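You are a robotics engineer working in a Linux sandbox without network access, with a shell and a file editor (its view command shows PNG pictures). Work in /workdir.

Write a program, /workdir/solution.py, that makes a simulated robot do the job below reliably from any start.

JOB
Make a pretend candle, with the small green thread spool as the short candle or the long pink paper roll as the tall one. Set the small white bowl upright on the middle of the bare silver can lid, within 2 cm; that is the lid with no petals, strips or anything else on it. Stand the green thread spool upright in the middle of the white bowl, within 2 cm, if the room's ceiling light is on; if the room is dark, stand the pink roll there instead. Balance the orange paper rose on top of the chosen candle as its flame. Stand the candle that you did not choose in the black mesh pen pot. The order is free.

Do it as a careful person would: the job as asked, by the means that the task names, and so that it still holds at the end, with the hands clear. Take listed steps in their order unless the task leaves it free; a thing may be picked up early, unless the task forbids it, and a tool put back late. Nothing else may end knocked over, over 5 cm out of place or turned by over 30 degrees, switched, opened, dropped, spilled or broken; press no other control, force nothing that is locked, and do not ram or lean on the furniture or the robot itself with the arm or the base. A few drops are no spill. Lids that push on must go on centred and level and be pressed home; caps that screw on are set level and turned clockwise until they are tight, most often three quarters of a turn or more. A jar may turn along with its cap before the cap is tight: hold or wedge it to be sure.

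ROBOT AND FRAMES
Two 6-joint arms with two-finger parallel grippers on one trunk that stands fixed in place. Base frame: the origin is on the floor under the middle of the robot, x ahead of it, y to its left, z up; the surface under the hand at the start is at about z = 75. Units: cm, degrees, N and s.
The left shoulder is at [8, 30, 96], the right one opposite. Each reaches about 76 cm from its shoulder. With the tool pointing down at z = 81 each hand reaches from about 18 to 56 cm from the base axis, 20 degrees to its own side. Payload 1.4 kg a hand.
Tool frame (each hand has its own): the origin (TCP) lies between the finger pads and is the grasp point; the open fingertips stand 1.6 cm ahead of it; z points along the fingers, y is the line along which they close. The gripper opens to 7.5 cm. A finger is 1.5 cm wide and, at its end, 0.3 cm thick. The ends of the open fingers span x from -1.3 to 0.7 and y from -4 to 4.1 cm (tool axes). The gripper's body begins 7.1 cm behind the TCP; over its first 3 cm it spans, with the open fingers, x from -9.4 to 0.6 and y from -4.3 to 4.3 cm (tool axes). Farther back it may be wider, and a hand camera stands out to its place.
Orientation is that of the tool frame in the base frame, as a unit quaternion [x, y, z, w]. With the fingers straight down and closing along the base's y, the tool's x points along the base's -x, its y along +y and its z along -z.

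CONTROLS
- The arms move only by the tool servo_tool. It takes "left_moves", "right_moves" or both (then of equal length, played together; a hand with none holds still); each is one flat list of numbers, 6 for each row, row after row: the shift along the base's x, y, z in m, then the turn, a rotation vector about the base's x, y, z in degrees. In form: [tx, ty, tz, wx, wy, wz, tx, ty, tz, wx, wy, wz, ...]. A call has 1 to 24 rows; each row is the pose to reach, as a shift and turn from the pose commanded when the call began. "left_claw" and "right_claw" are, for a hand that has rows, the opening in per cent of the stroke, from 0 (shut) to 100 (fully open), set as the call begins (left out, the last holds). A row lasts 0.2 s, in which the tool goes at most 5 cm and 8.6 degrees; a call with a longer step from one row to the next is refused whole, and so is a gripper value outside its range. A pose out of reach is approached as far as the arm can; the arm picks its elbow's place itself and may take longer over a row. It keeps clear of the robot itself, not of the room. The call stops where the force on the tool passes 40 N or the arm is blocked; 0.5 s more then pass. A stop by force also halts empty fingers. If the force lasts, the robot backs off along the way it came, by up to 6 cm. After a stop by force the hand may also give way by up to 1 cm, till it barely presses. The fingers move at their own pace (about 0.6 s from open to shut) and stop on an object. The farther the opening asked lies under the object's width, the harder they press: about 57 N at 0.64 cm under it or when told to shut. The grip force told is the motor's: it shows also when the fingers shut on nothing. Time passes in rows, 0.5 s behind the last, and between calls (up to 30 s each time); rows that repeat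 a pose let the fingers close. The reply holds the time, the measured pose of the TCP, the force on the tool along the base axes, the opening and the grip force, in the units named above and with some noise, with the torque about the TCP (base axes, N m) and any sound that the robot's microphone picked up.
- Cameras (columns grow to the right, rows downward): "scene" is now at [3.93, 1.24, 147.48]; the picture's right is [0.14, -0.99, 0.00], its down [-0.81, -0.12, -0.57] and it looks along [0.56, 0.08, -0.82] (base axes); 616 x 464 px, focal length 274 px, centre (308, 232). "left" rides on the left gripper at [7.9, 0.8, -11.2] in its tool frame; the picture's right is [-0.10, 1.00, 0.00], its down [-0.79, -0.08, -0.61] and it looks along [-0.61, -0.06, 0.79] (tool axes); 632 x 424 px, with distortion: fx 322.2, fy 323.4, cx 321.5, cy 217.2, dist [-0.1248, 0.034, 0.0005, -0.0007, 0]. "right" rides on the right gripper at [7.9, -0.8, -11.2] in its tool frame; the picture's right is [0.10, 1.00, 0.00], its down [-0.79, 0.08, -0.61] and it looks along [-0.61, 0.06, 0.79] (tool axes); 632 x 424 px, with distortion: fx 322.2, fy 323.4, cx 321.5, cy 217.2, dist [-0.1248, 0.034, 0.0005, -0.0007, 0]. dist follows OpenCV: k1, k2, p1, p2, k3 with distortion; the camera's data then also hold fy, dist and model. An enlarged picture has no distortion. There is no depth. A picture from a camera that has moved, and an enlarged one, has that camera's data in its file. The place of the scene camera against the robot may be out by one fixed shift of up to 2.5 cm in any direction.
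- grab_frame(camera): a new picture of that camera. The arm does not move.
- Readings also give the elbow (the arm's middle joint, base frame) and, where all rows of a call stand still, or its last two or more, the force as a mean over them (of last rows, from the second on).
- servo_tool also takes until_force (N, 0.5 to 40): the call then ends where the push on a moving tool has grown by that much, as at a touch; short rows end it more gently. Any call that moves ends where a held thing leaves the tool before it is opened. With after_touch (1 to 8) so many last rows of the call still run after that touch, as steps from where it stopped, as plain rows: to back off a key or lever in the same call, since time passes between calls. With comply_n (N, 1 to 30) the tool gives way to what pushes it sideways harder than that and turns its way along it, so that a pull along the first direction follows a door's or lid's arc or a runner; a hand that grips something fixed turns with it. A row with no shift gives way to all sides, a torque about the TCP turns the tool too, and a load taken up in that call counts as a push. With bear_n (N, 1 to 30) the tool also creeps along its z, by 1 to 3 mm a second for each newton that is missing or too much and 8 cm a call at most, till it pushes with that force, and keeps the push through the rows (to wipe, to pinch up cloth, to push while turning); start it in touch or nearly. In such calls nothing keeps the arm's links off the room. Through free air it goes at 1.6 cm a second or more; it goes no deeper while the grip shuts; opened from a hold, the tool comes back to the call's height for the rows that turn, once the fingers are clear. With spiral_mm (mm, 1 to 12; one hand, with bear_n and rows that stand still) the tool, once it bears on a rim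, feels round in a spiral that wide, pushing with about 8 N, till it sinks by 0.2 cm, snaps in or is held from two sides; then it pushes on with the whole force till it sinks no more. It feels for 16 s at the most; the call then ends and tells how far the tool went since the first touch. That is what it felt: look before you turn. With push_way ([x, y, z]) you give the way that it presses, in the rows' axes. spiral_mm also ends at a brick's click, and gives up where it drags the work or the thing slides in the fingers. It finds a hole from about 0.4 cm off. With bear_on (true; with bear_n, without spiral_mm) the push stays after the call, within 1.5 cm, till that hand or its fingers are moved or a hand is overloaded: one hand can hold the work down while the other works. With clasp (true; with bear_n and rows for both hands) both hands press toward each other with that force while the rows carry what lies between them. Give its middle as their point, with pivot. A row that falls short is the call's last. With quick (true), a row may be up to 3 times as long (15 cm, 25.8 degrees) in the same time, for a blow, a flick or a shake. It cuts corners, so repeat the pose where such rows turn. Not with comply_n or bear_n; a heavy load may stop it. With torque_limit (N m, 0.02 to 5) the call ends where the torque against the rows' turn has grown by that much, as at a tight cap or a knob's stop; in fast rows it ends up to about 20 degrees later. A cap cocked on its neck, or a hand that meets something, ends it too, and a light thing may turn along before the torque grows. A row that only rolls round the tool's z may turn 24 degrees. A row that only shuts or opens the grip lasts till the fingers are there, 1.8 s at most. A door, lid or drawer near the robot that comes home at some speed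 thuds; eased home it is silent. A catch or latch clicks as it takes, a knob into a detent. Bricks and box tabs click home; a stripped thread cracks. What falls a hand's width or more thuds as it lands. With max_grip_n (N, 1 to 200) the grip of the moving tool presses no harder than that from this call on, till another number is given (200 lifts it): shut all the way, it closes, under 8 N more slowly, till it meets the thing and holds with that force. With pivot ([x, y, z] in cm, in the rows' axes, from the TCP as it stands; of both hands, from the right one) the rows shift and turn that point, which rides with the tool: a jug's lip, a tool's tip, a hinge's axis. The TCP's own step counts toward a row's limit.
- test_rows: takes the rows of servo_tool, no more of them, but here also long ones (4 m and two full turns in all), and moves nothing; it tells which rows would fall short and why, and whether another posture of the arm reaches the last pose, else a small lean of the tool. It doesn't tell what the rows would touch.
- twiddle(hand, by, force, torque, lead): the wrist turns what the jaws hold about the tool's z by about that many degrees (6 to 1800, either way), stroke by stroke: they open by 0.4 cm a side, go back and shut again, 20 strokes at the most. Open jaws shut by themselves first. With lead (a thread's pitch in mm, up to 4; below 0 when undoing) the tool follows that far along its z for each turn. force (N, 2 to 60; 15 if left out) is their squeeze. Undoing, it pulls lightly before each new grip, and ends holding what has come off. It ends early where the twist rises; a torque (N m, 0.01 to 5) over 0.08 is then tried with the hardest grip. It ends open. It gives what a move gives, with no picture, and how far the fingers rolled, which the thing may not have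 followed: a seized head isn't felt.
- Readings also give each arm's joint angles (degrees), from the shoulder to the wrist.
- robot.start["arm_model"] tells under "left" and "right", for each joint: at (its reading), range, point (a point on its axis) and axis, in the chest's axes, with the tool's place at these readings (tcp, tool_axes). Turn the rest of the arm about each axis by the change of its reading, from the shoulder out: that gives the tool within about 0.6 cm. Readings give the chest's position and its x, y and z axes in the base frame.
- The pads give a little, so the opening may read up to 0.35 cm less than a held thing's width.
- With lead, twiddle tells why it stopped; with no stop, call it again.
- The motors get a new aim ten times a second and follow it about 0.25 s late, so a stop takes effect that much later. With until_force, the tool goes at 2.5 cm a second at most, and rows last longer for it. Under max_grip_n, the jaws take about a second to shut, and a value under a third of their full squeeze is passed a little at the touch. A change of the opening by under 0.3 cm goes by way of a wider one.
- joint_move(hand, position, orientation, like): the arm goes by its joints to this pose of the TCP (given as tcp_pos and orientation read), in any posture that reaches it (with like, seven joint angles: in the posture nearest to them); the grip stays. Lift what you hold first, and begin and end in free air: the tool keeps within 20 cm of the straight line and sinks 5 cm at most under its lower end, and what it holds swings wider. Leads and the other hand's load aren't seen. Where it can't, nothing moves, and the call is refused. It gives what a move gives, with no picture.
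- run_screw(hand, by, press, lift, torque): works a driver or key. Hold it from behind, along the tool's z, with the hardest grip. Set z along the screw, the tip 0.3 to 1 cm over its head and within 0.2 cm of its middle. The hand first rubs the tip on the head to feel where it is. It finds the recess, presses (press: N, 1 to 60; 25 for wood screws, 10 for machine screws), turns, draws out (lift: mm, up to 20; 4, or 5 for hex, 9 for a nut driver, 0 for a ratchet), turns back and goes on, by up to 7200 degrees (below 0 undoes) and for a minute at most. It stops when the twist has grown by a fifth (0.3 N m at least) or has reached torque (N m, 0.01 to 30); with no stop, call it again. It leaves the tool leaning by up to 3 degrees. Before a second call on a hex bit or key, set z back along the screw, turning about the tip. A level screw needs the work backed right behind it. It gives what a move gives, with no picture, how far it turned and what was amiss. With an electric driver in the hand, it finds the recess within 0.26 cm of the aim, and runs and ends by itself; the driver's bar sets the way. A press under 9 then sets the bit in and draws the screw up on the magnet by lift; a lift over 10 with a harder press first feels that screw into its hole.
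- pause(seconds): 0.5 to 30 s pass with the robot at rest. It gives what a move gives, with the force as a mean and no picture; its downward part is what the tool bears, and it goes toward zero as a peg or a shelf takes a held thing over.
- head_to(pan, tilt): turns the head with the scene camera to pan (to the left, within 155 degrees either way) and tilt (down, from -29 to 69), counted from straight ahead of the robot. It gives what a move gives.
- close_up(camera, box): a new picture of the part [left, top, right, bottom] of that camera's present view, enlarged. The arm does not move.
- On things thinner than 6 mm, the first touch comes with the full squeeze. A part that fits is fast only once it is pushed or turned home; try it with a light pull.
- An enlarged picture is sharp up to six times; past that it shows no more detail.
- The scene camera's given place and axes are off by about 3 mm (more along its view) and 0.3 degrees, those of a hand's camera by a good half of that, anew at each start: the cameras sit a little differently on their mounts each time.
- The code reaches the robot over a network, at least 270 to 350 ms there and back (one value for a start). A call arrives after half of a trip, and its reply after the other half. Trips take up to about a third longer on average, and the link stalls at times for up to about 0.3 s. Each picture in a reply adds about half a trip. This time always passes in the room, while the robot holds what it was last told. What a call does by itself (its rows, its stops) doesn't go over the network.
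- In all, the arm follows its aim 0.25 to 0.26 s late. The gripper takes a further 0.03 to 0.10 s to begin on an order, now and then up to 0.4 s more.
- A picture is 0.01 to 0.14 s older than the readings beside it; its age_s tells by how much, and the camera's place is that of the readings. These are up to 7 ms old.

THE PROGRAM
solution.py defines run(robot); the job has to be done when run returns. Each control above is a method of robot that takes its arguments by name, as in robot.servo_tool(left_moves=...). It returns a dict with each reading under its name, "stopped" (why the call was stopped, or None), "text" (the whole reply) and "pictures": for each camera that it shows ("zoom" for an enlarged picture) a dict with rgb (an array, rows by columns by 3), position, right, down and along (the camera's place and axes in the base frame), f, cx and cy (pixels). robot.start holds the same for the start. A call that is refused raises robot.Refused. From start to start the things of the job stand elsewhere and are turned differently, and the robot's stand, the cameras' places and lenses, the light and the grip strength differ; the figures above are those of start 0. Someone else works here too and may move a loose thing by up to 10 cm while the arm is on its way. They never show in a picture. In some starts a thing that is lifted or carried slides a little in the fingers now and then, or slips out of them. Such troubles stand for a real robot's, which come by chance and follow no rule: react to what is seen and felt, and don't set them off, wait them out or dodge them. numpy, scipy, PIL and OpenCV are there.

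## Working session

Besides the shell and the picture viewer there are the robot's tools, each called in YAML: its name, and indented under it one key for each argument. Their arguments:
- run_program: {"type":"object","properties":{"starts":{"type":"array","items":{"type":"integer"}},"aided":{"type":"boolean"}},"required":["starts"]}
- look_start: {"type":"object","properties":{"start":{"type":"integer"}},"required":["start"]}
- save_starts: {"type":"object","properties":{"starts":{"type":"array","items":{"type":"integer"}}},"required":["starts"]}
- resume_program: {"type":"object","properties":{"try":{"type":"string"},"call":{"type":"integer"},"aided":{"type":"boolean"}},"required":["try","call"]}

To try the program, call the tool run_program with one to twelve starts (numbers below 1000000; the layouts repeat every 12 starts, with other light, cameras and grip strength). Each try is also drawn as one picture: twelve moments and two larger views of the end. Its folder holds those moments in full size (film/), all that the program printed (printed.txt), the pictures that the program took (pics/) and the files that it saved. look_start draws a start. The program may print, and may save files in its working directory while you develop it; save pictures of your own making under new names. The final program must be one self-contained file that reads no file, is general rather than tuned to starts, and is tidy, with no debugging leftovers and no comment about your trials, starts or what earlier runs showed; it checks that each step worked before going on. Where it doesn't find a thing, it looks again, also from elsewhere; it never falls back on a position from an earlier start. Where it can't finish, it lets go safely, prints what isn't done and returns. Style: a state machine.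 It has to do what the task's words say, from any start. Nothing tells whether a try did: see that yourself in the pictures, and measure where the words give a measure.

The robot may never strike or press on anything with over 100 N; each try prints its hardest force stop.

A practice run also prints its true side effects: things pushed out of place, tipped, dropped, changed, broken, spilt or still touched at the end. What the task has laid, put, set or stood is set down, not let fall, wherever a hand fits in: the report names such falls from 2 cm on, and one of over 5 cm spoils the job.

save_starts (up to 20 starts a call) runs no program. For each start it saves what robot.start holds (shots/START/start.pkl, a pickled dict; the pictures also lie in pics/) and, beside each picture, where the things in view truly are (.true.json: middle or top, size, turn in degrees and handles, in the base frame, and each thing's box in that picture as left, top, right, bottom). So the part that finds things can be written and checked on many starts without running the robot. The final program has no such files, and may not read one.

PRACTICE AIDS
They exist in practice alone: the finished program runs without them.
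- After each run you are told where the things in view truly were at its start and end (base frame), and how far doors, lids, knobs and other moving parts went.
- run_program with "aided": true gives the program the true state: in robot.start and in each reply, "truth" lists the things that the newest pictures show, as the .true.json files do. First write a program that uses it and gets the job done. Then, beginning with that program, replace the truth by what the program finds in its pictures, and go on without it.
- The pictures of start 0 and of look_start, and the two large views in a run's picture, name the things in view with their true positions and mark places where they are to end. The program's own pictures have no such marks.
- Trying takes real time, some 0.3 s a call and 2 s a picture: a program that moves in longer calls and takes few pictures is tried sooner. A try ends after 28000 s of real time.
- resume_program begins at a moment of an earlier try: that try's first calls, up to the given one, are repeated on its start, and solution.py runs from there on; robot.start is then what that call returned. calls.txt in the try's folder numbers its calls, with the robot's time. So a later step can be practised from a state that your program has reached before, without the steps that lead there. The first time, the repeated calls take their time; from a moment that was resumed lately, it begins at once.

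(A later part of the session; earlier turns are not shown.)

```bash
cd /workdir && sed -n 75,172p src/b_vision.py
```

```text
class Contour:
    """The part of a thing's outline that a view should show."""

    def __init__(self, view, thing, others):
        self.view, self.thing = view, thing
        self.scale = view.scale(thing.middle)
        parts = [thing.outline(view.eye, *outline[1:]) for outline in thing.shape.outlines]
        points, normals = (np.concatenate(column) for column in zip(*parts))
        part = np.concatenate([np.full(len(p), i) for i, (p, _) in enumerate(parts)])
        seen = view.shows(points)
        sides = points[:, None] + normals[:, None] * np.array([[0.12], [-0.3]])
        sight = sides[:, :, None] + unit(view.eye - sides)[:, :, None] * np.arange(0.15, 14, 0.2)[:, None]
        if len(parts) > 1:
            seen &= thing.distance(sight[:, 0]).min(axis=1) > 0.04
        for other in others:
            if other.name not in (thing.name, 'lid'):
                seen &= other.distance(sight[:, :, 2:]).min(axis=(1, 2)) > 0.12
        for pose, opening in view.hands:
            seen &= ~hand_hides(pose, opening, view.eye, points, 0.15 + 3 / self.scale)
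        self.points, self.part = points[seen], part[seen]
        self.pixels = view.project(self.points)
        along = view.project(self.points + 0.01 * np.cross(normals[seen], unit(self.points - view.eye)))
        outward = view.project(self.points + 0.01 * normals[seen]) - self.pixels
        self.normals = unit((along - self.pixels) @ np.array([[0, 1], [-1, 0]]))
        self.normals *= np.sign(np.sum(self.normals * outward, axis=1))[:, None]
        self.noise = 0.7 + thing.shape.roughness * self.scale
        self.usable = np.sum(self.part == 0) >= 6

    def steps(self, shifts, width):
        """How much the tint falls outwards across the outline, at shifted places, in least steps."""
        result = np.zeros(shifts.shape[:2])
        for index, (name, *_) in enumerate(self.thing.shape.outlines):
            rows = self.part == index
            if rows.any():
                places = (self.pixels + BLOOM[name] * self.normals)[rows, None] + shifts[rows]
                step = width * self.normals[rows, None]
                image = self.view.tint(name)
                result[rows] = (sample(image, places - step) - sample(image, places + step)) / EDGE_STEP[name]
        return result

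    def slide(self, reach):
        """Offsets along the normals from sliding the whole outline to where it fits best."""
        span = np.linspace(-reach, reach, 31)
        shifts = np.array(list(product(span, span)))
        steps = self.steps(np.broadcast_to(shifts, (len(self.points), *shifts.shape)), 2 + reach / 12)
        fit = np.clip(steps, -3, 3).mean(axis=0) - 0.4 * (norm(shifts) / reach) ** 2
        return self.normals @ shifts[fit.argmax()], np.full(len(self.points), fit.max() > 0.8)

    def edges(self, reach):
        """Offsets along the normals to the strongest edges nearby, and where there is one."""
        span = np.arange(-np.ceil(reach), np.ceil(reach) + 0.1, 0.25)
        steps = self.steps(self.normals[:, None] * span[:, None], 1.0)
        best = np.argmax(steps * (1 - 0.3 * (span / span[-1]) ** 2), axis=1)
        found = (steps[np.arange(len(best)), best] > 1) & (best > 0) & (best < len(span) - 1)
        return span[best], found

    def support(self):
        offsets, found = self.edges(2.5 * self.noise + 1)
        close = found & (np.abs(offsets) < 0.3 + 1.5 * self.noise)
        return max(close.mean(), close[self.part == 0].mean())


def support(views, thing, others):
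    """The share of the thing's outline that the views bear out, or None if too little is in view."""
    contours = [Contour(view, thing, others) for view in views]
    shares = [contour.support() for contour in contours if contour.usable]
    return float(np.mean(shares)) if shares else None


def register(views, things, others, pivot, spread, reach, axes=np.eye(3)):
    """The rigid motion of things that fits their outlines to the views.

    spread is the expected size of the three shifts and the three turns about pivot, along axes;
    reach is how far the outlines may be off, in cm.
    """
    weight = np.diag(1 / np.square(spread))
    state = np.zeros(6)
    for stage in range(5):
        motion = Pose.about(pivot, axes @ state[:3], axes @ state[3:])
        moved = [thing.moved(motion) for thing in things]
        fixed = [other for other in others if all(other.name != thing.name for thing in things)]
        rows = []
        for view, thing in product(views, moved):
            contour = Contour(view, thing, moved + fixed)
            if not contour.usable:
                continue
            slack = max(contour.noise, reach * contour.scale * (0.1, 0.1, 0.04, 0, 0)[stage])
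            offsets, found = (contour.slide(max(reach * contour.scale, 4)) if stage == 0
                              else contour.edges(2.5 * slack + 1))
            arms = contour.points - pivot - axes @ state[:3]
            moves = [*axes.T, *(np.radians(np.cross(axis, arms)) for axis in axes.T)]
            slopes = [np.sum((view.project(contour.points + 0.01 * move) - contour.pixels)
                             * contour.normals, axis=1) / 0.01 for move in moves]
            share = min(1.0, 12 / len(offsets))
            rows.append(np.column_stack([*slopes, offsets, np.full(len(offsets), slack), found * share]))
        if not rows:
```

```bash
cd /workdir && cat src/c_arms.py src/d_planner.py
```

```text
# ---------------------------------------------------------------- the arms

@dataclass(frozen=True)
class Grip:
    opening: float      # of the fingers on the way in and out
    force: float
    widths: tuple       # the opening lies between these when the thing is held


GRIPS = {'bowl': Grip(3.6, 30, (0.2, 1.3)), 'spool': Grip(5.2, 15, (1.3, 3.1)),
         'rose': Grip(7.5, 10, (3.6, 5.7)), 'roll': Grip(4.6, 15, (1.5, 2.5))}
STROKE = 7.5


class Trouble(Exception):
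    """A step did not go as it should."""


class Kinematics:
    """Joint angles for tool poses and back, from the robot's own model of an arm."""

    def __init__(self, model, chest):
        moving = [low < high for low, high in model['range']]
        self.rest, self.limits, points, axes = (np.array(model[key])[moving]
                                                for key in ('at', 'range', 'point', 'axis'))
        self.points, self.axes = points + chest, unit(axes)
        self.home = Pose(np.add(model['tcp'], chest),
                         Rotation.from_matrix(np.transpose(model['tool_axes'])).as_matrix())
        pillar, shoulder, elbow, knuckle, side, spindle = self.points
        wrist = spindle + self.axes[5] * ((side - spindle) @ self.axes[5])
        self.wrist = self.home.inverse().apply(wrist[None])
        self.root = np.append(pillar[:2], shoulder[2])
        self.links = norm(np.diff([self.root, shoulder, elbow, knuckle, wrist], axis=0))
        self.signs = np.sign(np.sum(self.axes * [UP, Y, Y, Y, X, UP], axis=1))
        self.rest_bends = self.bends(self.home[None])[0]

    def bends(self, poses):
        """The turn at each joint, counted from an arm that points straight up."""
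        offset, upper, fore, last = self.links
        wrist = poses.apply(self.wrist)[:, 0] - self.root
        azimuth = np.arctan2(wrist[:, 1], wrist[:, 0])
        local = turn(np.degrees(-azimuth)[:, None] * UP) @ poses.R @ FINGERS_DOWN
        pitch = np.arctan2(local[:, 0, 2], local[:, 2, 2])
        side = np.arcsin(np.clip(-local[:, 1, 2], -1, 1))
        roll = np.arctan2(local[:, 1, 0], local[:, 1, 1])
        out = norm(wrist[:, :2]) + last * np.sin(pitch) - offset
        up = wrist[:, 2] + last * np.cos(pitch)
        elbow = np.arccos(np.clip((out ** 2 + up ** 2 - upper ** 2 - fore ** 2) / (2 * upper * fore), -1, 1))
        shoulder = np.arctan2(out, up) - np.arctan2(fore * np.sin(elbow), upper + fore * np.cos(elbow))
        return np.degrees(np.column_stack([azimuth, shoulder, elbow, pitch - shoulder - elbow, side, roll]))

    def margin(self, bends):
        """Degrees left to the nearest joint limit or to a stretched elbow."""
        angles = self.rest + self.signs * (bends - self.rest_bends)
        room = np.minimum(angles - self.limits[:, 0], self.limits[:, 1] - angles)
        return np.minimum(room.min(axis=1), bends[:, 2] - 15)

    def poses(self, bends):
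        result = STILL
        for point, axis, change in zip(self.points, self.axes, (self.signs * (bends - self.rest_bends)).T):
            R = turn(np.outer(change, axis))
            result = result @ Pose(point - R @ point, R)
        return result @ self.home


class Arm:
    """One arm, with poses in the frame in which the head camera sees the table."""

    def __init__(self, robot, side):
        self.robot, self.side = robot, side
        self.sign = 1 if side == 'left' else -1
        self.readings = robot.start
        self.kinematics = Kinematics(robot.start['arm_model'][side], robot.start['chest position'])
        self.error = STILL          # shift of the hand and its turn about the TCP, against the readings
        self.known_error = None     # the error at the last look that showed it well
        self.located = False        # whether the error has been seen in about the present posture
        self.hold = None            # the thing in the fingers, in tool axes

    @property
    def read(self):
        return Pose(np.array(self.readings[f'{self.side}_tcp_pos']),
                    Rotation.from_quat(self.readings[f'{self.side}_orientation']).as_matrix())

    @property
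    def pose(self):
        return Pose(self.read.p + self.error.p, self.error.R @ self.read.R)

    @property
    def opening(self):
        return self.readings[f'{self.side}_gripper_width']

    @property
    def held(self):
        return self.hold.moved(self.pose)

    def is_holding(self):
        narrowest, widest = GRIPS[self.hold.name].widths
        return narrowest < self.opening < widest

    def correct(self, motion):
        true = motion @ self.pose
        self.error = Pose(true.p - self.read.p, true.R @ self.read.R.T)

    def bends(self, poses):
        return self.kinematics.bends(Pose(poses.p - self.error.p, self.error.R.T @ poses.R))

    def sweep(self, start, end):
        """The path on which all joints turn evenly from start to end."""
        first, last = self.bends(join(start[None], end[None]))
        share = np.linspace(0, 1, 3 + int(np.abs(last - first).max() / 3))[:, None]
        path = self.kinematics.poses(first + share * (last - first))
        path = Pose(path.p + self.error.p, self.error.R @ path.R)
        return path.shifted((1 - share) * (start.p - path.p[0]) + share * (end.p - path.p[-1]))

    def servo(self, shifts, rotations, **options):
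        rows = np.column_stack([np.atleast_2d(shifts) / 100, np.atleast_2d(rotations)])
        self.readings = self.robot.servo_tool(**{f'{self.side}_moves': rows.ravel().tolist()}, **options)
        if self.readings['stopped']:
            raise Trouble(f"the {self.side} arm was stopped: {self.readings['stopped']}")

    def follow(self, path, pace=2.5):
        """Move along a path with a soft start and stop, at pace cm a row."""
        path = join(self.pose[None], path[1:])
        turns = norm(turn_vector(path.R[1:] @ np.swapaxes(path.R[:-1], 1, 2)))
        effort = np.append(0, np.cumsum(np.maximum(norm(np.diff(path.p, axis=0)) / pace, turns / 6) + 1e-6))
        count = int(np.ceil(1.35 * effort[-1]))
        time = np.arange(1, count + 1) / count
        times = effort[-1] * np.minimum(time - 0.3 * np.sin(2 * np.pi * time) / (2 * np.pi), 1)
        rows = Pose(np.column_stack([np.interp(times, effort, column) for column in path.p.T]),
                    Slerp(effort, Rotation.from_matrix(path.R))(times).as_matrix())
        origin = path[0]
        for first in range(0, count, 24):
            part = rows[first:first + 24]
            self.servo(part.p - origin.p, turn_vector(part.R @ origin.R.T))
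            origin = part[-1]

    def go(self, goal, tolerance=0.5, pace=1.5):
        """Go straight to goal, making up for the soft joints."""
        for _ in range(5):
            if norm(goal.p - self.pose.p) < tolerance and norm(turn_vector(goal.R @ self.pose.R.T)) < 2:
                return
            self.follow(line(self.pose, goal), pace)
        if norm(goal.p - self.pose.p) > tolerance + 1:
            raise Trouble(f'the {self.side} hand did not get to its place')

    def lower(self, goal, leeway, beyond):
        """Sink onto goal in ever shorter steps; return whether the hand met something there.

        It counts as met when it stops following within leeway above goal. It goes no more than beyond below.
        """
        lag = shortfall = 0.0
        while self.pose.p[2] > goal.p[2] - beyond:
            before = self.pose.p
            step = np.clip((before[2] - goal.p[2] - leeway) / 2, 0.25, 1.5)
            self.servo(np.append(np.clip(0.6 * (goal.p - before)[:2], -0.3, 0.3), -step), np.zeros(3))
            short = self.pose.p[2] - before[2] + step
            lag, shortfall = max(0.6 * lag + short - 0.03, 0), shortfall + short
            if lag > 0.25 and self.pose.p[2] < goal.p[2] + leeway:
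                return True
            if shortfall > 2.2:
                raise Trouble(f'something holds the {self.side} hand up')
        return False

    def set_fingers(self, opening, force=15):
        claw = float(np.clip(100 * opening / STROKE, 0, 100))
        self.servo(np.zeros(3), np.zeros(3), max_grip_n=force, **{f'{self.side}_claw': claw})


# ---------------------------------------------------------------- planning

HOVER = 6.0             # how far back from a thing the open hand stops to look
STEEPEST = 50           # tilt of the fingers at which the hand camera comes down to their level
IN_FULL_VIEW = np.array([-1.5, 0, 11])      # where a hand camera sees a thing and all round it, in tool axes
BODY = corners(HAND_BOXES)
PLATFORM = np.array([17.0, 95.0])   # x and z of the front upper edge of the robot's platform


def spun(pose, thing):
    """The pose at every angle round the thing's axis."""
    spins = turn(np.arange(0, 360, 10)[:, None] * thing.axis)
    return Pose(thing.middle - spins @ thing.middle, spins) @ pose


def grasps(thing, rise):
    """Ways to hold the thing: a cost, and the stack of hand poses that hold it in that way."""
    if thing.name != 'bowl' and thing.tilt > 45:
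        yield from lying_grasps(thing)
        return
    frame = Pose(thing.foot + rise * thing.axis, swing(UP, thing.axis))
    for tilt in range(0, STEEPEST + 1, 10):
        cost = 0.004 * (tilt - 15) ** 2
        if thing.name == 'bowl':
            for side in (-1, 1):
                rim = Pose(np.array([0, side * 4.6, 3.1]), pointing(0, tilt, -15 * side))
                yield 2 * cost, spun(frame @ rim, thing)
        else:
            R = pointing(0, tilt)
            height = {'spool': 3.1, 'rose': fingertip_drop(R) + 0.4, 'roll': thing.shape.height - 1.5}[thing.name]
            yield cost, spun(frame @ Pose(height * UP, R), thing)


def lying_grasps(thing):
    offsets = (-6, -4.5, -3, 0, 3, 4.5, 6) if thing.name == 'roll' else (0,)
    yaw = np.degrees(np.arctan2(thing.axis[1], thing.axis[0]))
    for way, offset, tilt in product((0, 180), offsets, (-30, -20, -10, 0, 15, 30, 45)):
        R = pointing(yaw + way, tilt)
        contact = thing.middle + offset * thing.axis
        rise = fingertip_drop(R) + 0.3 - min(thing.shape.radius, 1.4)
        yield 0.002 * tilt ** 2, Pose(contact + rise * UP, R)[None]


def delivering(pose, thing, goal):
    """The hand pose that brings a thing held from pose to goal.

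    Where the hand would have to lie too flat, a squat thing is set on its edge to rock onto its foot.
    """
    place = thing.motion_to(goal) @ pose
    on_table = goal.foot[2] < TABLE + 0.1
    flattest, most = (STEEPEST, 12) if thing.name == 'spool' else (35, 35 * (thing.name == 'rose' and on_table))
    excess = min(angle_between(place.R[:, 2], -UP) - flattest, most)
    if not goal.lying and excess > 0:
        hinge = unit(np.cross(place.R[:, 2], -UP))
        lift = thing.shape.radius * np.sin(np.radians(excess))
        place = Pose.about(goal.foot, lift * UP, hinge * excess) @ place
    return place


def headroom(thing, others):
    """How far the thing must rise to be well clear of what it stands in."""
    rims = [other.foot[2] + other.shape.height for other in others
            if other.name in ('bowl', 'pot') and apart(other.foot, thing.middle) < other.shape.radius + 1]
    return 3.5 + max([0, *(rim - thing.bottom for rim in rims)])


@dataclass
class Plan:
    arm: Arm
    thing: Thing        # as it rests now
    goal: Thing         # as it is to rest
    pick: Pose
    opening: float
    holder: str = None  # what the goal is on or in; None for the bare table


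class Planner:
    """Chooses hand poses and paths that the arms reach without touching anything."""

    def __init__(self, arms, things, view, clutter, mishaps):
        self.arms, self.things, self.view, self.clutter = arms, things, view, clutter
        self.mishaps = mishaps      # how often each side has had trouble with each thing

    def others(self, name):
        return [thing for thing in self.things if thing.name != name]

    def in_bowl(self, thing):
        return any(other.name == 'bowl' and thing.rests_on(other) for other in self.things)

    def gap(self, poses, opening, others):
        """For each pose, how near the hand comes to the things, the table and the platform."""
        body = poses.apply(BODY)
        fingers = poses.apply(corners(hand_boxes(opening)))[..., 2].min(axis=1)
        gaps = [body[..., 2].min(axis=1) - TABLE - 0.5, (body[..., ::2] - PLATFORM).max(axis=2).min(axis=1),
                np.where(fingers > TABLE - 0.4, np.inf, 0)]
        near = [thing.points() for thing in others if apart(thing.middle, poses.p).min() < 32]
        if near:
            gaps.append(hand_gap(poses, opening, np.concatenate(near)))
        return np.min(gaps, axis=0)

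    def exposure(self, poses):
        """For each pose, how much of the hand is low down where the head camera saw clutter."""
        points = poses.apply(np.vstack([BODY, np.zeros((8, 3))]))
        low = np.clip((TABLE + 18 - points[..., 2]) / 18, 0, 1)
        return np.mean(low * sample(self.clutter, self.view.project(points)), axis=1)

    def hidden_pot(self, pose, goal):
        """The share of the pot that the hand hides from the head camera while it waits over it."""
        for pot in self.things:
            if pot.name == 'pot' and apart(pot.foot, goal.foot) < 2:
                rings = np.vstack([pot.ring(pot.shape.radius, height, 8) for height in (0, pot.shape.height)])
                waiting = pose.shifted(headroom(goal, [pot]) * UP)
                return hand_hides(waiting, 2, self.view.eye, rings, 1.5).mean()
        return 0.0

    def rate(self, arm, poses, thing, opening):
        """The cost of taking or leaving the thing at each pose; infinite where it cannot be done."""
        others = self.others(thing.name)
        stages = [poses, poses.shifted(HOVER * poses.way_back()), poses.shifted(headroom(thing, others) * UP)]
        bends = [arm.bends(stage) for stage in stages]
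        margin = np.min([arm.kinematics.margin(stage) for stage in bends], axis=0)
        costs = np.full(len(margin), np.inf)
        reached = margin > 3
        if reached.any():
            gap = np.min([self.gap(stage[reached], opening, others) for stage in stages[:2]], axis=0)
            costs[reached] = (np.where(gap > 0.25, 3 * np.maximum(3 - gap, 0) ** 2, np.inf)
                              + 0.04 * np.maximum(18 - margin[reached], 0) ** 2
                              + 0.0003 * np.sum(bends[0][reached, 4:] ** 2, axis=1)
                              + 30 * poses.R[reached, 2, 1] ** 2
                              + 40 * self.exposure(poses[reached]))
        return costs

    def placing(self, arm, pose, thing, goal, opening):
        """The cost, the hand pose and the thing's lower end for bringing it to goal, held from pose."""
        best = np.inf, None, thing
        for way in (thing, thing.flipped()) if thing.lying else (thing,):
            poses = spun(delivering(pose, way, goal), goal)
            costs = self.rate(arm, poses, goal, opening)
            costs += 0.01 * norm(turn_vector(poses.R @ pose.R.T))
            for index in np.flatnonzero(costs < best[0]):
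                costs[index] += 12 * self.hidden_pot(poses[index], goal)
            if costs.min() < best[0]:
                best = costs.min(), poses[costs.argmin()], way
        return best

    def transfer(self, thing, goal, deep=False):
        """The best plan for bringing a thing to goal, or None.

        A thing that stands in the bowl, or is to go deep into the pot, is held higher and opened for less.
        """
        higher, closer = (1.3, 1.4) if deep else (0.5, 1.0) if self.in_bowl(thing) else (0, 0)
        opening = GRIPS[thing.name].opening - closer
        picks = []
        for arm, (cost, poses) in product(self.arms, list(grasps(thing, higher))):
            costs = cost + self.rate(arm, poses, thing, opening) + 3 * self.mishaps[arm.side, thing.name] ** 2
            picks.append((costs.min(), arm, poses[costs.argmin()]))
        best, best_cost = None, np.inf
        for cost, arm, pick in sorted(picks, key=lambda item: item[0]):
            if cost >= best_cost:
                break
            cost += self.placing(arm, pick, thing, goal, opening)[0]
            if cost < best_cost:
                best, best_cost = Plan(arm, thing, goal, pick, opening), cost
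        return best

    def free_spots(self, thing):
        """Poses for the thing on bare table with room round them, the nearest first."""
        laid = thing.lying or thing.name == 'roll'
        axes = [heading(yaw) for yaw in range(0, 180, 30)] if laid else [UP]
        rise = thing.shape.radius if laid else thing.shape.height / 2
        middles = np.array(list(product(range(32, 53, 5), range(-30, 31, 5), [TABLE + rise])))
        for middle, axis in product(middles[np.argsort(apart(middles, thing.middle))], axes):
            spot = Thing.centred(thing.name, middle, axis)
            points = spot.points()
            if (all(other.distance(points).min() > 3.5 for other in self.others(thing.name))
                    and points[:, 0].min() > TABLE_EDGE + 4
                    and sample(self.clutter, self.view.project(points)).max() < 0.2):
                yield spot

    def set_aside(self, thing, goal=None):
        """A plan that takes the thing to a free spot from which it can go on to goal, or None."""
        for spot in self.free_spots(thing):
            plan = self.transfer(thing, spot)
            if plan and (goal is None or self.transfer(spot, goal)):
                return plan
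        return None

    def topmost(self, thing):
        load = [other for other in self.things if other.name in GRIPS and other.rests_on(thing)]
        return self.topmost(load[0]) if load else thing

    def step(self, thing, holder):
        """The next transfer on the thing's way onto its holder, or None."""
        goal = Thing(thing.name, holder.seat, UP)
        intruders = [other for other in self.others(thing.name) if other.name in GRIPS
                     and other is not holder and (other.gap(goal) < 0.3 or other.rests_on(holder))]
        first = self.topmost(intruders[0] if intruders else thing)
        if first is not thing or thing.name == 'rose' and thing.tilt > 10:
            wedged = self.in_bowl(first) and self.in_bowl(holder)
            return self.set_aside(first) or (self.set_aside(holder) if wedged else None)
        deep = holder.name == 'pot' and thing.shape.height < holder.shape.height
        for drop in np.arange(2, 4.6, 0.5) if deep else (0,):
            plan = self.transfer(thing, Thing(thing.name, goal.foot + drop * UP, UP), deep)
            if plan:
                plan.holder = holder.name
                return plan
        return self.set_aside(thing, goal)

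    def lookout(self, thing):
        """An arm and a pose from which its camera sees the thing from another side than the head does."""
        target = Thing.centred(thing.name, thing.middle, UP)
        turns = [pointing(0, tilt) for tilt in (0, 20, 40)]
        poses = join(*(spun(Pose(thing.middle - R @ IN_FULL_VIEW, R), target) for R in turns))
        sights = unit(thing.middle - poses.apply(LENS[None])[:, 0])
        gain = 0.5 * np.minimum(angle_between(sights, unit(thing.middle - self.view.eye)), 40)
        costs = np.array([self.rate(arm, poses, target, STROKE) - gain for arm in self.arms])
        side, index = np.unravel_index(costs.argmin(), costs.shape)
        return (self.arms[side], poses[index]) if np.isfinite(costs.min()) else (None, None)

    def route(self, arm, goal):
        """Paths up, across and down that take the hand to goal, no higher than it needs to be."""
        others = self.others(arm.hold and arm.hold.name)

        def gaps(poses):
            result = self.gap(poses, arm.opening, others)
            if arm.hold:
                load = poses.apply(arm.hold.points())
                distances = [load[..., 2] - TABLE, *(thing.distance(load) for thing in others)]
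                result = np.minimum(result, np.min(distances, axis=(0, 2)))
            return result

        best, best_cost = None, np.inf
        for rise, fall in sorted(product((0, 3, 6, 10, 15, 21), repeat=2), key=sum):
            if rise + fall >= best_cost:
                break
            start, end = arm.pose.shifted(rise * UP), goal.shifted(fall * UP)
            if arm.kinematics.margin(arm.bends(join(start[None], end[None]))).min() < -2 and rise + fall:
                continue
            legs = [line(arm.pose, start), arm.sweep(start, end), line(end, goal)]
            path = join(*legs)
            from_ends = np.minimum(norm(path.p - arm.pose.p), norm(path.p - goal.p))
            gap = gaps(path)
            short = np.max(np.minimum(3.0, min(gap[0], gap[-1]) + 0.3 * from_ends) - gap)
            cost = rise + fall + 30 * short + 60 * self.exposure(legs[1]).mean()
            if not arm.hold:
                cost += 3 * max(TABLE + SHAPES['pot'].height + 3 - legs[1].p[:, 2].min(), 0)
            if cost < best_cost and gap.min() > min(0.3, gap[0] - 0.1):
                best, best_cost = [leg for leg, size in zip(legs, (rise, 1, fall)) if size], cost
        if best is None:
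            raise Trouble(f'the {arm.side} hand has no free way')
        return best
```

```bash
cd /workdir && cat src/e_job.py
```

```text
# ---------------------------------------------------------------- the job

# What goes on or in what, in the order of work. The tall candle tips easily, so it is built last.
SHORT_CANDLE = {'bowl': 'lid', 'spool': 'bowl', 'rose': 'spool', 'roll': 'pot'}
TALL_CANDLE = {'spool': 'pot', 'bowl': 'lid', 'roll': 'bowl', 'rose': 'roll'}

NEAR_ENOUGH = 1.5       # how far from the middle of its holder a thing counts as placed
MOST_TRIES = 8          # grasps for one step of the job
MOST_SETBACKS = 3       # troubles with one carry or one kind of look before it is given up
MOST_TROUBLES = 25
HEAD_TILT = 60
TILES = ((-54, 12), (-12, 54))      # spans of y that are enlarged to survey the table
# Posts of the left hand in free air, mirrored for the right: x, y, z and turn to the left.
PARKED = (27, 44, 101, 25)
FAR_ASIDE = (22, 55, 101, 60)
LOOKOUTS = ((38, 28, 101, -15), (38, 8, 101, -25))


class State(Enum):
    SURVEY = auto()
    INSPECT = auto()
    SEARCH = auto()
    DECIDE = auto()
    APPROACH = auto()
    GRASP = auto()
    CARRY = auto()
    AIM = auto()
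    SET_DOWN = auto()
    RELEASE = auto()
    RECOVER = auto()
    LET_GO = auto()
    FINISH = auto()


class Job:
    """What is known of the table, and one method for each state, which returns the next."""

    def __init__(self, robot):
        self.robot = robot
        self.arms = [Arm(robot, 'left'), Arm(robot, 'right')]
        picture = robot.start['pictures']['scene']
        dark = picture['rgb'].mean() < DARK
        self.holders = TALL_CANDLE if dark else SHORT_CANDLE
        print(f"The room is {'dark' if dark else 'lit'}, so the {self.holders['rose']} is the candle.")
        self.world = {}                 # the things that are not in a hand, by name
        self.doubted = set()            # things that a close look did not bear out
        self.head_error = None
        self.overview = View(picture, STILL)
        self.clutter = clutter_map(self.overview, [])
        self.plan = self.place = None
        self.tries = Counter()          # by thing
        self.troubles = Counter()       # by state
        self.mishaps = Counter()        # by side and thing
        self.setbacks = 0

    # What is known

    @property
    def planner(self):
        return Planner(self.arms, list(self.world.values()), self.overview, self.clutter, self.mishaps)

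    @property
    def arm(self):
        return self.plan.arm

    @property
    def trouble_count(self):
        return sum(self.troubles.values())

    def everything(self):
        return [*self.world.values(), *(arm.held for arm in self.arms if arm.hold)]

    def missing(self):
        return [name for name in SHAPES if all(thing.name != name for thing in self.everything())]

    def is_placed(self, name):
        thing, holder = self.world.get(name), self.world.get(self.holders.get(name))
        if thing is None or holder is None:
            return False
        offset, step = apart(thing.foot, holder.seat), abs(thing.foot[2] - holder.seat[2])
        if holder.name == 'pot':
            return offset < holder.shape.radius and step < 2 and thing.tilt < 40
        return offset < NEAR_ENOUGH and step < 1 and thing.tilt < 15

    def is_firm(self, name):
        """Whether the thing is where it is to stay, so that another can go on or in it."""
        if name not in self.holders:
            return name in self.world
        return self.is_placed(name) and self.is_firm(self.holders[name])

    def is_covered(self, name):
        """Whether the thing is known to be under another or deep in the pot."""
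        if name == 'lid':
            return is_lid_covered(self.world)
        if name == 'spool' and self.holders[name] == 'pot':
            return self.is_placed(name)
        return name != 'pot' and any(self.is_placed(top) for top, holder in self.holders.items() if holder == name)

    def is_unclear(self, name):
        """Whether the head camera alone cannot tell how the thing lies."""
        if name in self.doubted or name not in self.world:
            return True
        thing = self.world[name]
        touching = any(other.name not in (name, 'lid') and thing.rests_on(other) for other in self.world.values())
        return touching and not self.is_placed(name)

    # Looking

    def view(self, picture, correction):
        return View(picture, correction, [(arm.pose, arm.opening) for arm in self.arms])

    def head_view(self, pan):
        self.robot.head_to(pan=pan, tilt=HEAD_TILT)
        return self.view(self.robot.grab_frame(camera='scene')['pictures']['scene'], self.head_error or STILL)

    def zoom(self, points, overview):
        pixels = overview.project(points)
        box = np.clip([pixels.min(axis=0), pixels.max(axis=0)], 0, overview.size).astype(int)
        picture = self.robot.close_up(camera='scene', box=box.ravel().tolist())['pictures']['zoom']
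        return self.view(picture, self.head_error or STILL)

    def zoom_on(self, things, room=7):
        points = np.concatenate([thing.points() for thing in things])
        around = np.array(list(product((-room, room), (-room, room), (0,))))
        return self.zoom((points[:, None] + around).reshape(-1, 3), self.overview)

    def tiles(self, overview, spans=TILES):
        return [self.zoom(np.array(list(product((20, 70), span, (TABLE,)))), overview) for span in spans]

    def update(self, views, names):
        """Search the views for the things named; return those that were not found."""
        lost = []
        for name in names:
            thing = find(views, name, self.world)
            if thing is None:
                lost.append(name)
            else:
                self.world[name] = thing
        return lost

    def look(self, arm):
        """Tie the hand to the surveyed things with its camera, and return the view."""
        picture = self.robot.grab_frame(camera=arm.side)['pictures'][arm.side]

        def view():
            return self.view(picture, arm.pose @ arm.read.inverse())

        latest = arm.error
        known = [other.known_error for other in self.arms if other.known_error]
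        if arm.located:
            spread, reach = (0.4, 0.4, 0.25, 1.2, 1.2, 1.2), 2.0
        elif known:
            arm.error = arm.known_error or STILL.shifted(known[0].p)
            spread, reach = (0.7, 0.7, 0.35, 1.8, 1.8, 1.8), 3.5
        else:
            arm.error = STILL
            spread, reach = (1.5, 1.5, 0.6, 2, 2, 2), 5.0
        landmarks = [thing for thing in self.world.values() if thing.shape.outlines]
        motion, borne_out = landmark_motion(view(), landmarks, self.everything(), arm.pose.p, spread, reach)
        if borne_out:
            arm.correct(motion.inverse())
            arm.located = True
        else:
            arm.error = latest
        if any(apart(a.middle, b.middle) > 8 for a, b in combinations(borne_out, 2)):
            arm.known_error = arm.error
        return view()

    def confirm(self, view, name):
        """Refit a thing in a close view: True if it is there, False if not, None if it is hidden."""
        thing, share = refit([view], self.world[name], self.everything())
        if share is None:
            return None
        if share > 0.5:
            self.world[name] = thing
        return share > 0.5

    def check_grip(self):
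        if not self.arm.is_holding():
            raise Trouble(f'the {self.arm.hold.name} is not in the fingers')

    def check_load(self, view):
        """Measure how the thing sits in the fingers, also if it has slid."""
        arm = self.arm
        self.check_grip()
        held = arm.held
        for freedom in (1, 1, 4, 1):
            spread = freedom * np.array(IN_HAND[held.name])
            held, share = refit([view], held, self.everything(), spread, 0.5 + 0.5 * freedom, arm.pose.R)
            if share is None:
                return
            if share > 0.7:
                break
        if share > 0.5:
            arm.hold = held.moved(arm.pose.inverse())
        elif self.plan.holder:
            raise Trouble(f'the {held.name} sits awry in the fingers')

    def check_pot(self):
        """Find the pot and the thing over it with the head camera; return whether the pot was seen."""
        arm = self.arm
        view = self.zoom_on([self.world['pot'], arm.held])
        if self.update([view], ['pot']):
            return False
        held, share = refit([view], arm.held, self.everything(), (0.7, 0.7, 0.3, 3, 3, 3), 2.0)
        if share is not None and share > 0.5:
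            arm.hold = held.moved(arm.pose.inverse())
        return True

    # Moving

    def travel(self, arm, goal):
        arm.located = False
        for leg in self.planner.route(arm, goal):
            arm.follow(leg)
            arm.go(leg[-1], 0.9)
            if arm.hold:
                self.check_grip()

    def park(self, arm, post=PARKED):
        x, y, z, yaw = post
        goal = Pose(np.array([x, arm.sign * y, z]) + arm.error.p, pointing(arm.sign * yaw, 15))
        if norm(goal.p - arm.pose.p) > 3:
            self.travel(arm, goal)

    def follow_holder(self):
        """Move the goal to where its holder was last seen; return how far that is."""
        before = self.plan.goal
        if self.plan.holder:
            shift = (self.world[self.plan.holder].seat - before.foot) * (1, 1, 0)
            self.plan.goal = before.moved(STILL.shifted(shift))
        return apart(before.foot, self.plan.goal.foot)

    def aimed(self):
        """The hand pose that puts the held thing at its goal."""
        self.place = delivering(self.place, self.arm.hold.moved(self.place), self.plan.goal)
        return self.place

    # The states

    def survey(self):
        """Take the hands out of sight and find every thing with the head camera."""
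        for arm in self.arms:
            self.park(arm)
        self.overview = self.head_view(pan=0)
        views = self.tiles(self.overview)
        if self.head_error is None:
            self.update(views, ('bowl', 'roll'))
            self.head_error = STILL.shifted(-height_error(views, self.everything()) * UP)
            self.world.clear()
            for view in (self.overview, *views):
                view.camera = self.head_error @ view.camera
        elif self.plan and self.plan.thing.name in self.world:
            views.insert(0, self.zoom_on([self.world[self.plan.thing.name]]))
        for name in ('pot', 'bowl', 'lid', 'rose', 'spool', 'roll'):
            under_rose = name == self.holders['rose'] and self.is_placed('rose')
            if not under_rose and self.update(views, [name]) and not self.is_covered(name):
                self.world.pop(name, None)
        self.clutter = clutter_map(self.overview, self.everything())
        return State.INSPECT if self.troubles[State.INSPECT] < MOST_SETBACKS else State.DECIDE

    def inspect(self):
        """Look at things that may be leaning on others with a hand camera as well."""
        names = [name for name in self.holders if self.is_unclear(name)]
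        self.doubted.clear()
        tiles = self.tiles(self.overview) if names else []
        for name in names:
            glimpses = [Thing(name, view.at_height(pixels.mean(axis=0), TABLE + 2), UP)
                        for view in tiles for pixels in patches(view, name)]
            glimpse = self.world.get(name) or next(iter(glimpses), None)
            arm, pose = self.planner.lookout(glimpse) if glimpse else (None, None)
            if arm is None:
                continue
            print(f'Taking a closer look at the {name}.')
            head = self.zoom_on([glimpse], 12 if name == 'roll' else 7)
            arm.set_fingers(STROKE)
            self.travel(arm, pose)
            surveyed = self.world.pop(name, None)
            thing = triangulate(head, self.look(arm), name, self.world) or surveyed
            if thing:
                self.world[name] = thing
            self.park(arm)
        return State.SEARCH if self.missing() and self.troubles[State.SEARCH] < MOST_SETBACKS else State.DECIDE

    def search(self):
        """Look for missing things with the head turned, then with the hand cameras."""
        print('Looking again for:', ', '.join(self.missing()))
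        for arm in self.arms:
            if self.missing():
                self.park(arm, FAR_ASIDE)
                spans = [(arm.sign * y - 20, arm.sign * y + 20) for y in (10, 45)]
                self.update(self.tiles(self.head_view(pan=25 * arm.sign), spans), self.missing())
        self.overview = self.head_view(pan=0)
        for arm in self.arms:
            for post in LOOKOUTS:
                if self.missing():
                    self.park(arm, post)
                    self.update([self.look(arm)], self.missing())
            self.park(arm)
        return State.DECIDE

    def decide(self):
        """Plan the first step of the job that is open and can be done."""
        if self.trouble_count >= MOST_TROUBLES:
            return State.FINISH
        for name, holder in self.holders.items():
            due = name in self.world and not self.is_placed(name) and self.is_firm(holder)
            if due and self.tries[name] < MOST_TRIES:
                plan = self.planner.step(self.world[name], self.world[holder])
                if plan:
                    self.plan, self.setbacks = plan, 0
                    self.tries[name] += 1
                    return State.APPROACH
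        return State.FINISH

    def approach(self):
        """Come to the thing from above and line the open fingers up with it."""
        arm, plan = self.arm, self.plan
        name = plan.thing.name
        target = f'the {plan.holder}' if plan.holder else 'a free spot'
        print(f'Moving the {name} to {target} with the {arm.side} hand.')
        arm.set_fingers(plan.opening)
        self.travel(arm, plan.pick.shifted(HOVER * plan.pick.way_back()))
        if 'pot' in self.world:
            before = self.world['pot']
            self.update([self.zoom_on([before], 12)], ['pot'])
            if apart(before.foot, self.world['pot'].foot) > 2:
                raise Trouble('the pot is not where it was')
        for distance in (3.0, 1.5):
            if not self.confirm(self.look(arm), name) or apart(plan.thing.middle, self.world[name].middle) > 0.8:
                raise Trouble(f'the {name} is not where it was')
            plan.pick = plan.thing.motion_to(self.world[name]) @ plan.pick
            plan.thing = self.world[name]
            arm.go(plan.pick.shifted(distance * plan.pick.way_back()), 0.3)
        return State.GRASP

    def grasp(self):
        arm, plan = self.arm, self.plan
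        name = plan.thing.name
        arm.go(plan.pick, 0.25)
        arm.set_fingers(0, GRIPS[name].force)
        arm.hold = self.world.pop(name).moved(arm.pose.inverse())
        self.check_grip()
        arm.go(arm.pose.shifted(headroom(plan.thing, self.world.values()) * UP), 0.7)
        self.check_load(self.look(arm))
        return State.CARRY

    def carry(self):
        arm = self.arm
        self.follow_holder()
        _, self.place, held = self.planner.placing(arm, arm.pose, arm.held, self.plan.goal, self.plan.opening)
        if self.place is None:
            raise Trouble(f'there is no way to set the {held.name} down')
        arm.hold = held.moved(arm.pose.inverse())
        self.travel(arm, self.place.shifted(headroom(self.plan.goal, self.world.values()) * UP))
        return State.AIM

    def aim(self):
        """Measure the held thing and its holder, and bring the one over the other."""
        arm, holder = self.arm, self.plan.holder
        stay_high = holder == 'pot' or arm.hold.name == 'roll'
        height = headroom(self.plan.goal, self.world.values()) - 1.5 if stay_high else 2.0
        for _ in range(2):
            if holder == 'pot':
                there = self.check_pot()
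            else:
                view = self.look(arm)
                self.check_load(view)
                there = holder is None or self.confirm(view, holder) is not False
            if not there or self.follow_holder() > 2.5:
                raise Trouble(f'the {holder} is not where it was')
            over = self.aimed()
            arm.go(Pose(np.append(over.p[:2], arm.pose.p[2]), over.R), 0.7)
            arm.go(over.shifted(height * UP), 0.4)
        self.check_grip()
        return State.SET_DOWN

    def set_down(self):
        plan = self.plan
        if plan.holder and plan.thing.name == 'roll':
            if not self.arm.lower(self.place, 2.2, 2.5):
                raise Trouble(f'the floor of the {plan.holder} was not felt')
        else:
            self.arm.lower(self.place, 0.5 if plan.holder else 1.0, 0.05)
        self.check_grip()
        return State.RELEASE

    def release(self):
        """Open, draw back, and see whether the thing has stayed."""
        arm, plan = self.arm, self.plan
        name = arm.hold.name
        foot = np.append(arm.held.foot[:2], (self.world[plan.holder].seat if plan.holder else plan.goal.foot)[2])
        arm.set_fingers(min(arm.opening + 2.4, plan.opening))
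        self.world[name], arm.hold = Thing(name, foot, plan.goal.axis), None
        arm.go(arm.pose.shifted(HOVER * arm.pose.way_back()), 1.0, 1.0)
        if plan.holder != 'pot' and self.confirm(self.look(arm), name) is False:
            self.doubted.add(name)
        return State.SURVEY

    def recover(self):
        """Go on with what is still in the fingers, or get the hands into free air and start afresh."""
        if self.plan:
            self.mishaps[self.arm.side, self.plan.thing.name] += 1
        for arm in self.arms:
            arm.known_error, arm.located = None, False
        for arm in self.arms:
            if arm.hold:
                with suppress(Trouble):
                    arm.set_fingers(0, GRIPS[arm.hold.name].force)
                if arm.is_holding():
                    return self.retry()
                arm.hold = None
                arm.set_fingers(self.plan.opening)
            if arm.pose.p[2] < TABLE + 10:
                arm.go(arm.pose.shifted(4 * arm.pose.way_back()), 1.0)
        if self.plan:
            self.doubted.add(self.plan.thing.name)
        return State.SURVEY

    def retry(self):
        """Lift the held thing, and head for its holder if that can be found again, or else for a free spot."""
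        arm, plan = self.arm, self.plan
        self.setbacks += 1
        if self.setbacks > 2 * MOST_SETBACKS or self.trouble_count >= MOST_TROUBLES:
            return State.LET_GO
        if apart(arm.held.foot, plan.goal.foot) < 4:
            rise = plan.goal.foot[2] + headroom(plan.goal, self.world.values()) - arm.held.foot[2]
            arm.go(arm.pose.shifted(max(rise, 0) * UP), 0.7)
        if plan.holder and self.setbacks < MOST_SETBACKS:
            lost = self.update(self.tiles(self.overview), [plan.holder])
            if lost and plan.holder != 'pot':
                lost = self.update([self.look(arm)], lost)
            if not lost and self.is_firm(plan.holder):
                return State.CARRY
        planner = self.planner
        for spot in planner.free_spots(plan.thing):
            if planner.placing(arm, arm.pose, arm.held, spot, plan.opening)[1]:
                plan.holder, plan.goal = None, spot
                return State.CARRY
        return State.LET_GO

    def let_go(self):
        """Lower the held thing right where it is until it meets something."""
        arm, plan = self.arm, self.plan
        with suppress(Trouble):
            arm.lower(arm.pose.shifted((TABLE - arm.held.bottom) * UP), 5.0, 0.5)
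        plan.holder, plan.goal = None, arm.held
        return State.RELEASE

    def report(self):
        left = [name for name in self.holders if not self.is_placed(name)]
        for name in left:
            print(f'Not done: the {name} is not on or in the {self.holders[name]}.')
        if not left:
            print('The candle is made and the spare one stands in the pen pot.')


def run(robot):
    job = Job(robot)
    handlers = {State.SURVEY: job.survey, State.INSPECT: job.inspect, State.SEARCH: job.search,
                State.DECIDE: job.decide, State.APPROACH: job.approach, State.GRASP: job.grasp,
                State.CARRY: job.carry, State.AIM: job.aim, State.SET_DOWN: job.set_down,
                State.RELEASE: job.release, State.RECOVER: job.recover, State.LET_GO: job.let_go}
    state = State.SURVEY
    while state is not State.FINISH:
        try:
            state = handlers[state]()
        except (Trouble, robot.Refused) as trouble:
            print(f'Trouble while in {state.name}: {trouble}')
            job.troubles[state] += 1
            state = State.RECOVER if job.trouble_count < MOST_TROUBLES + 5 else State.FINISH
    job.report()
```

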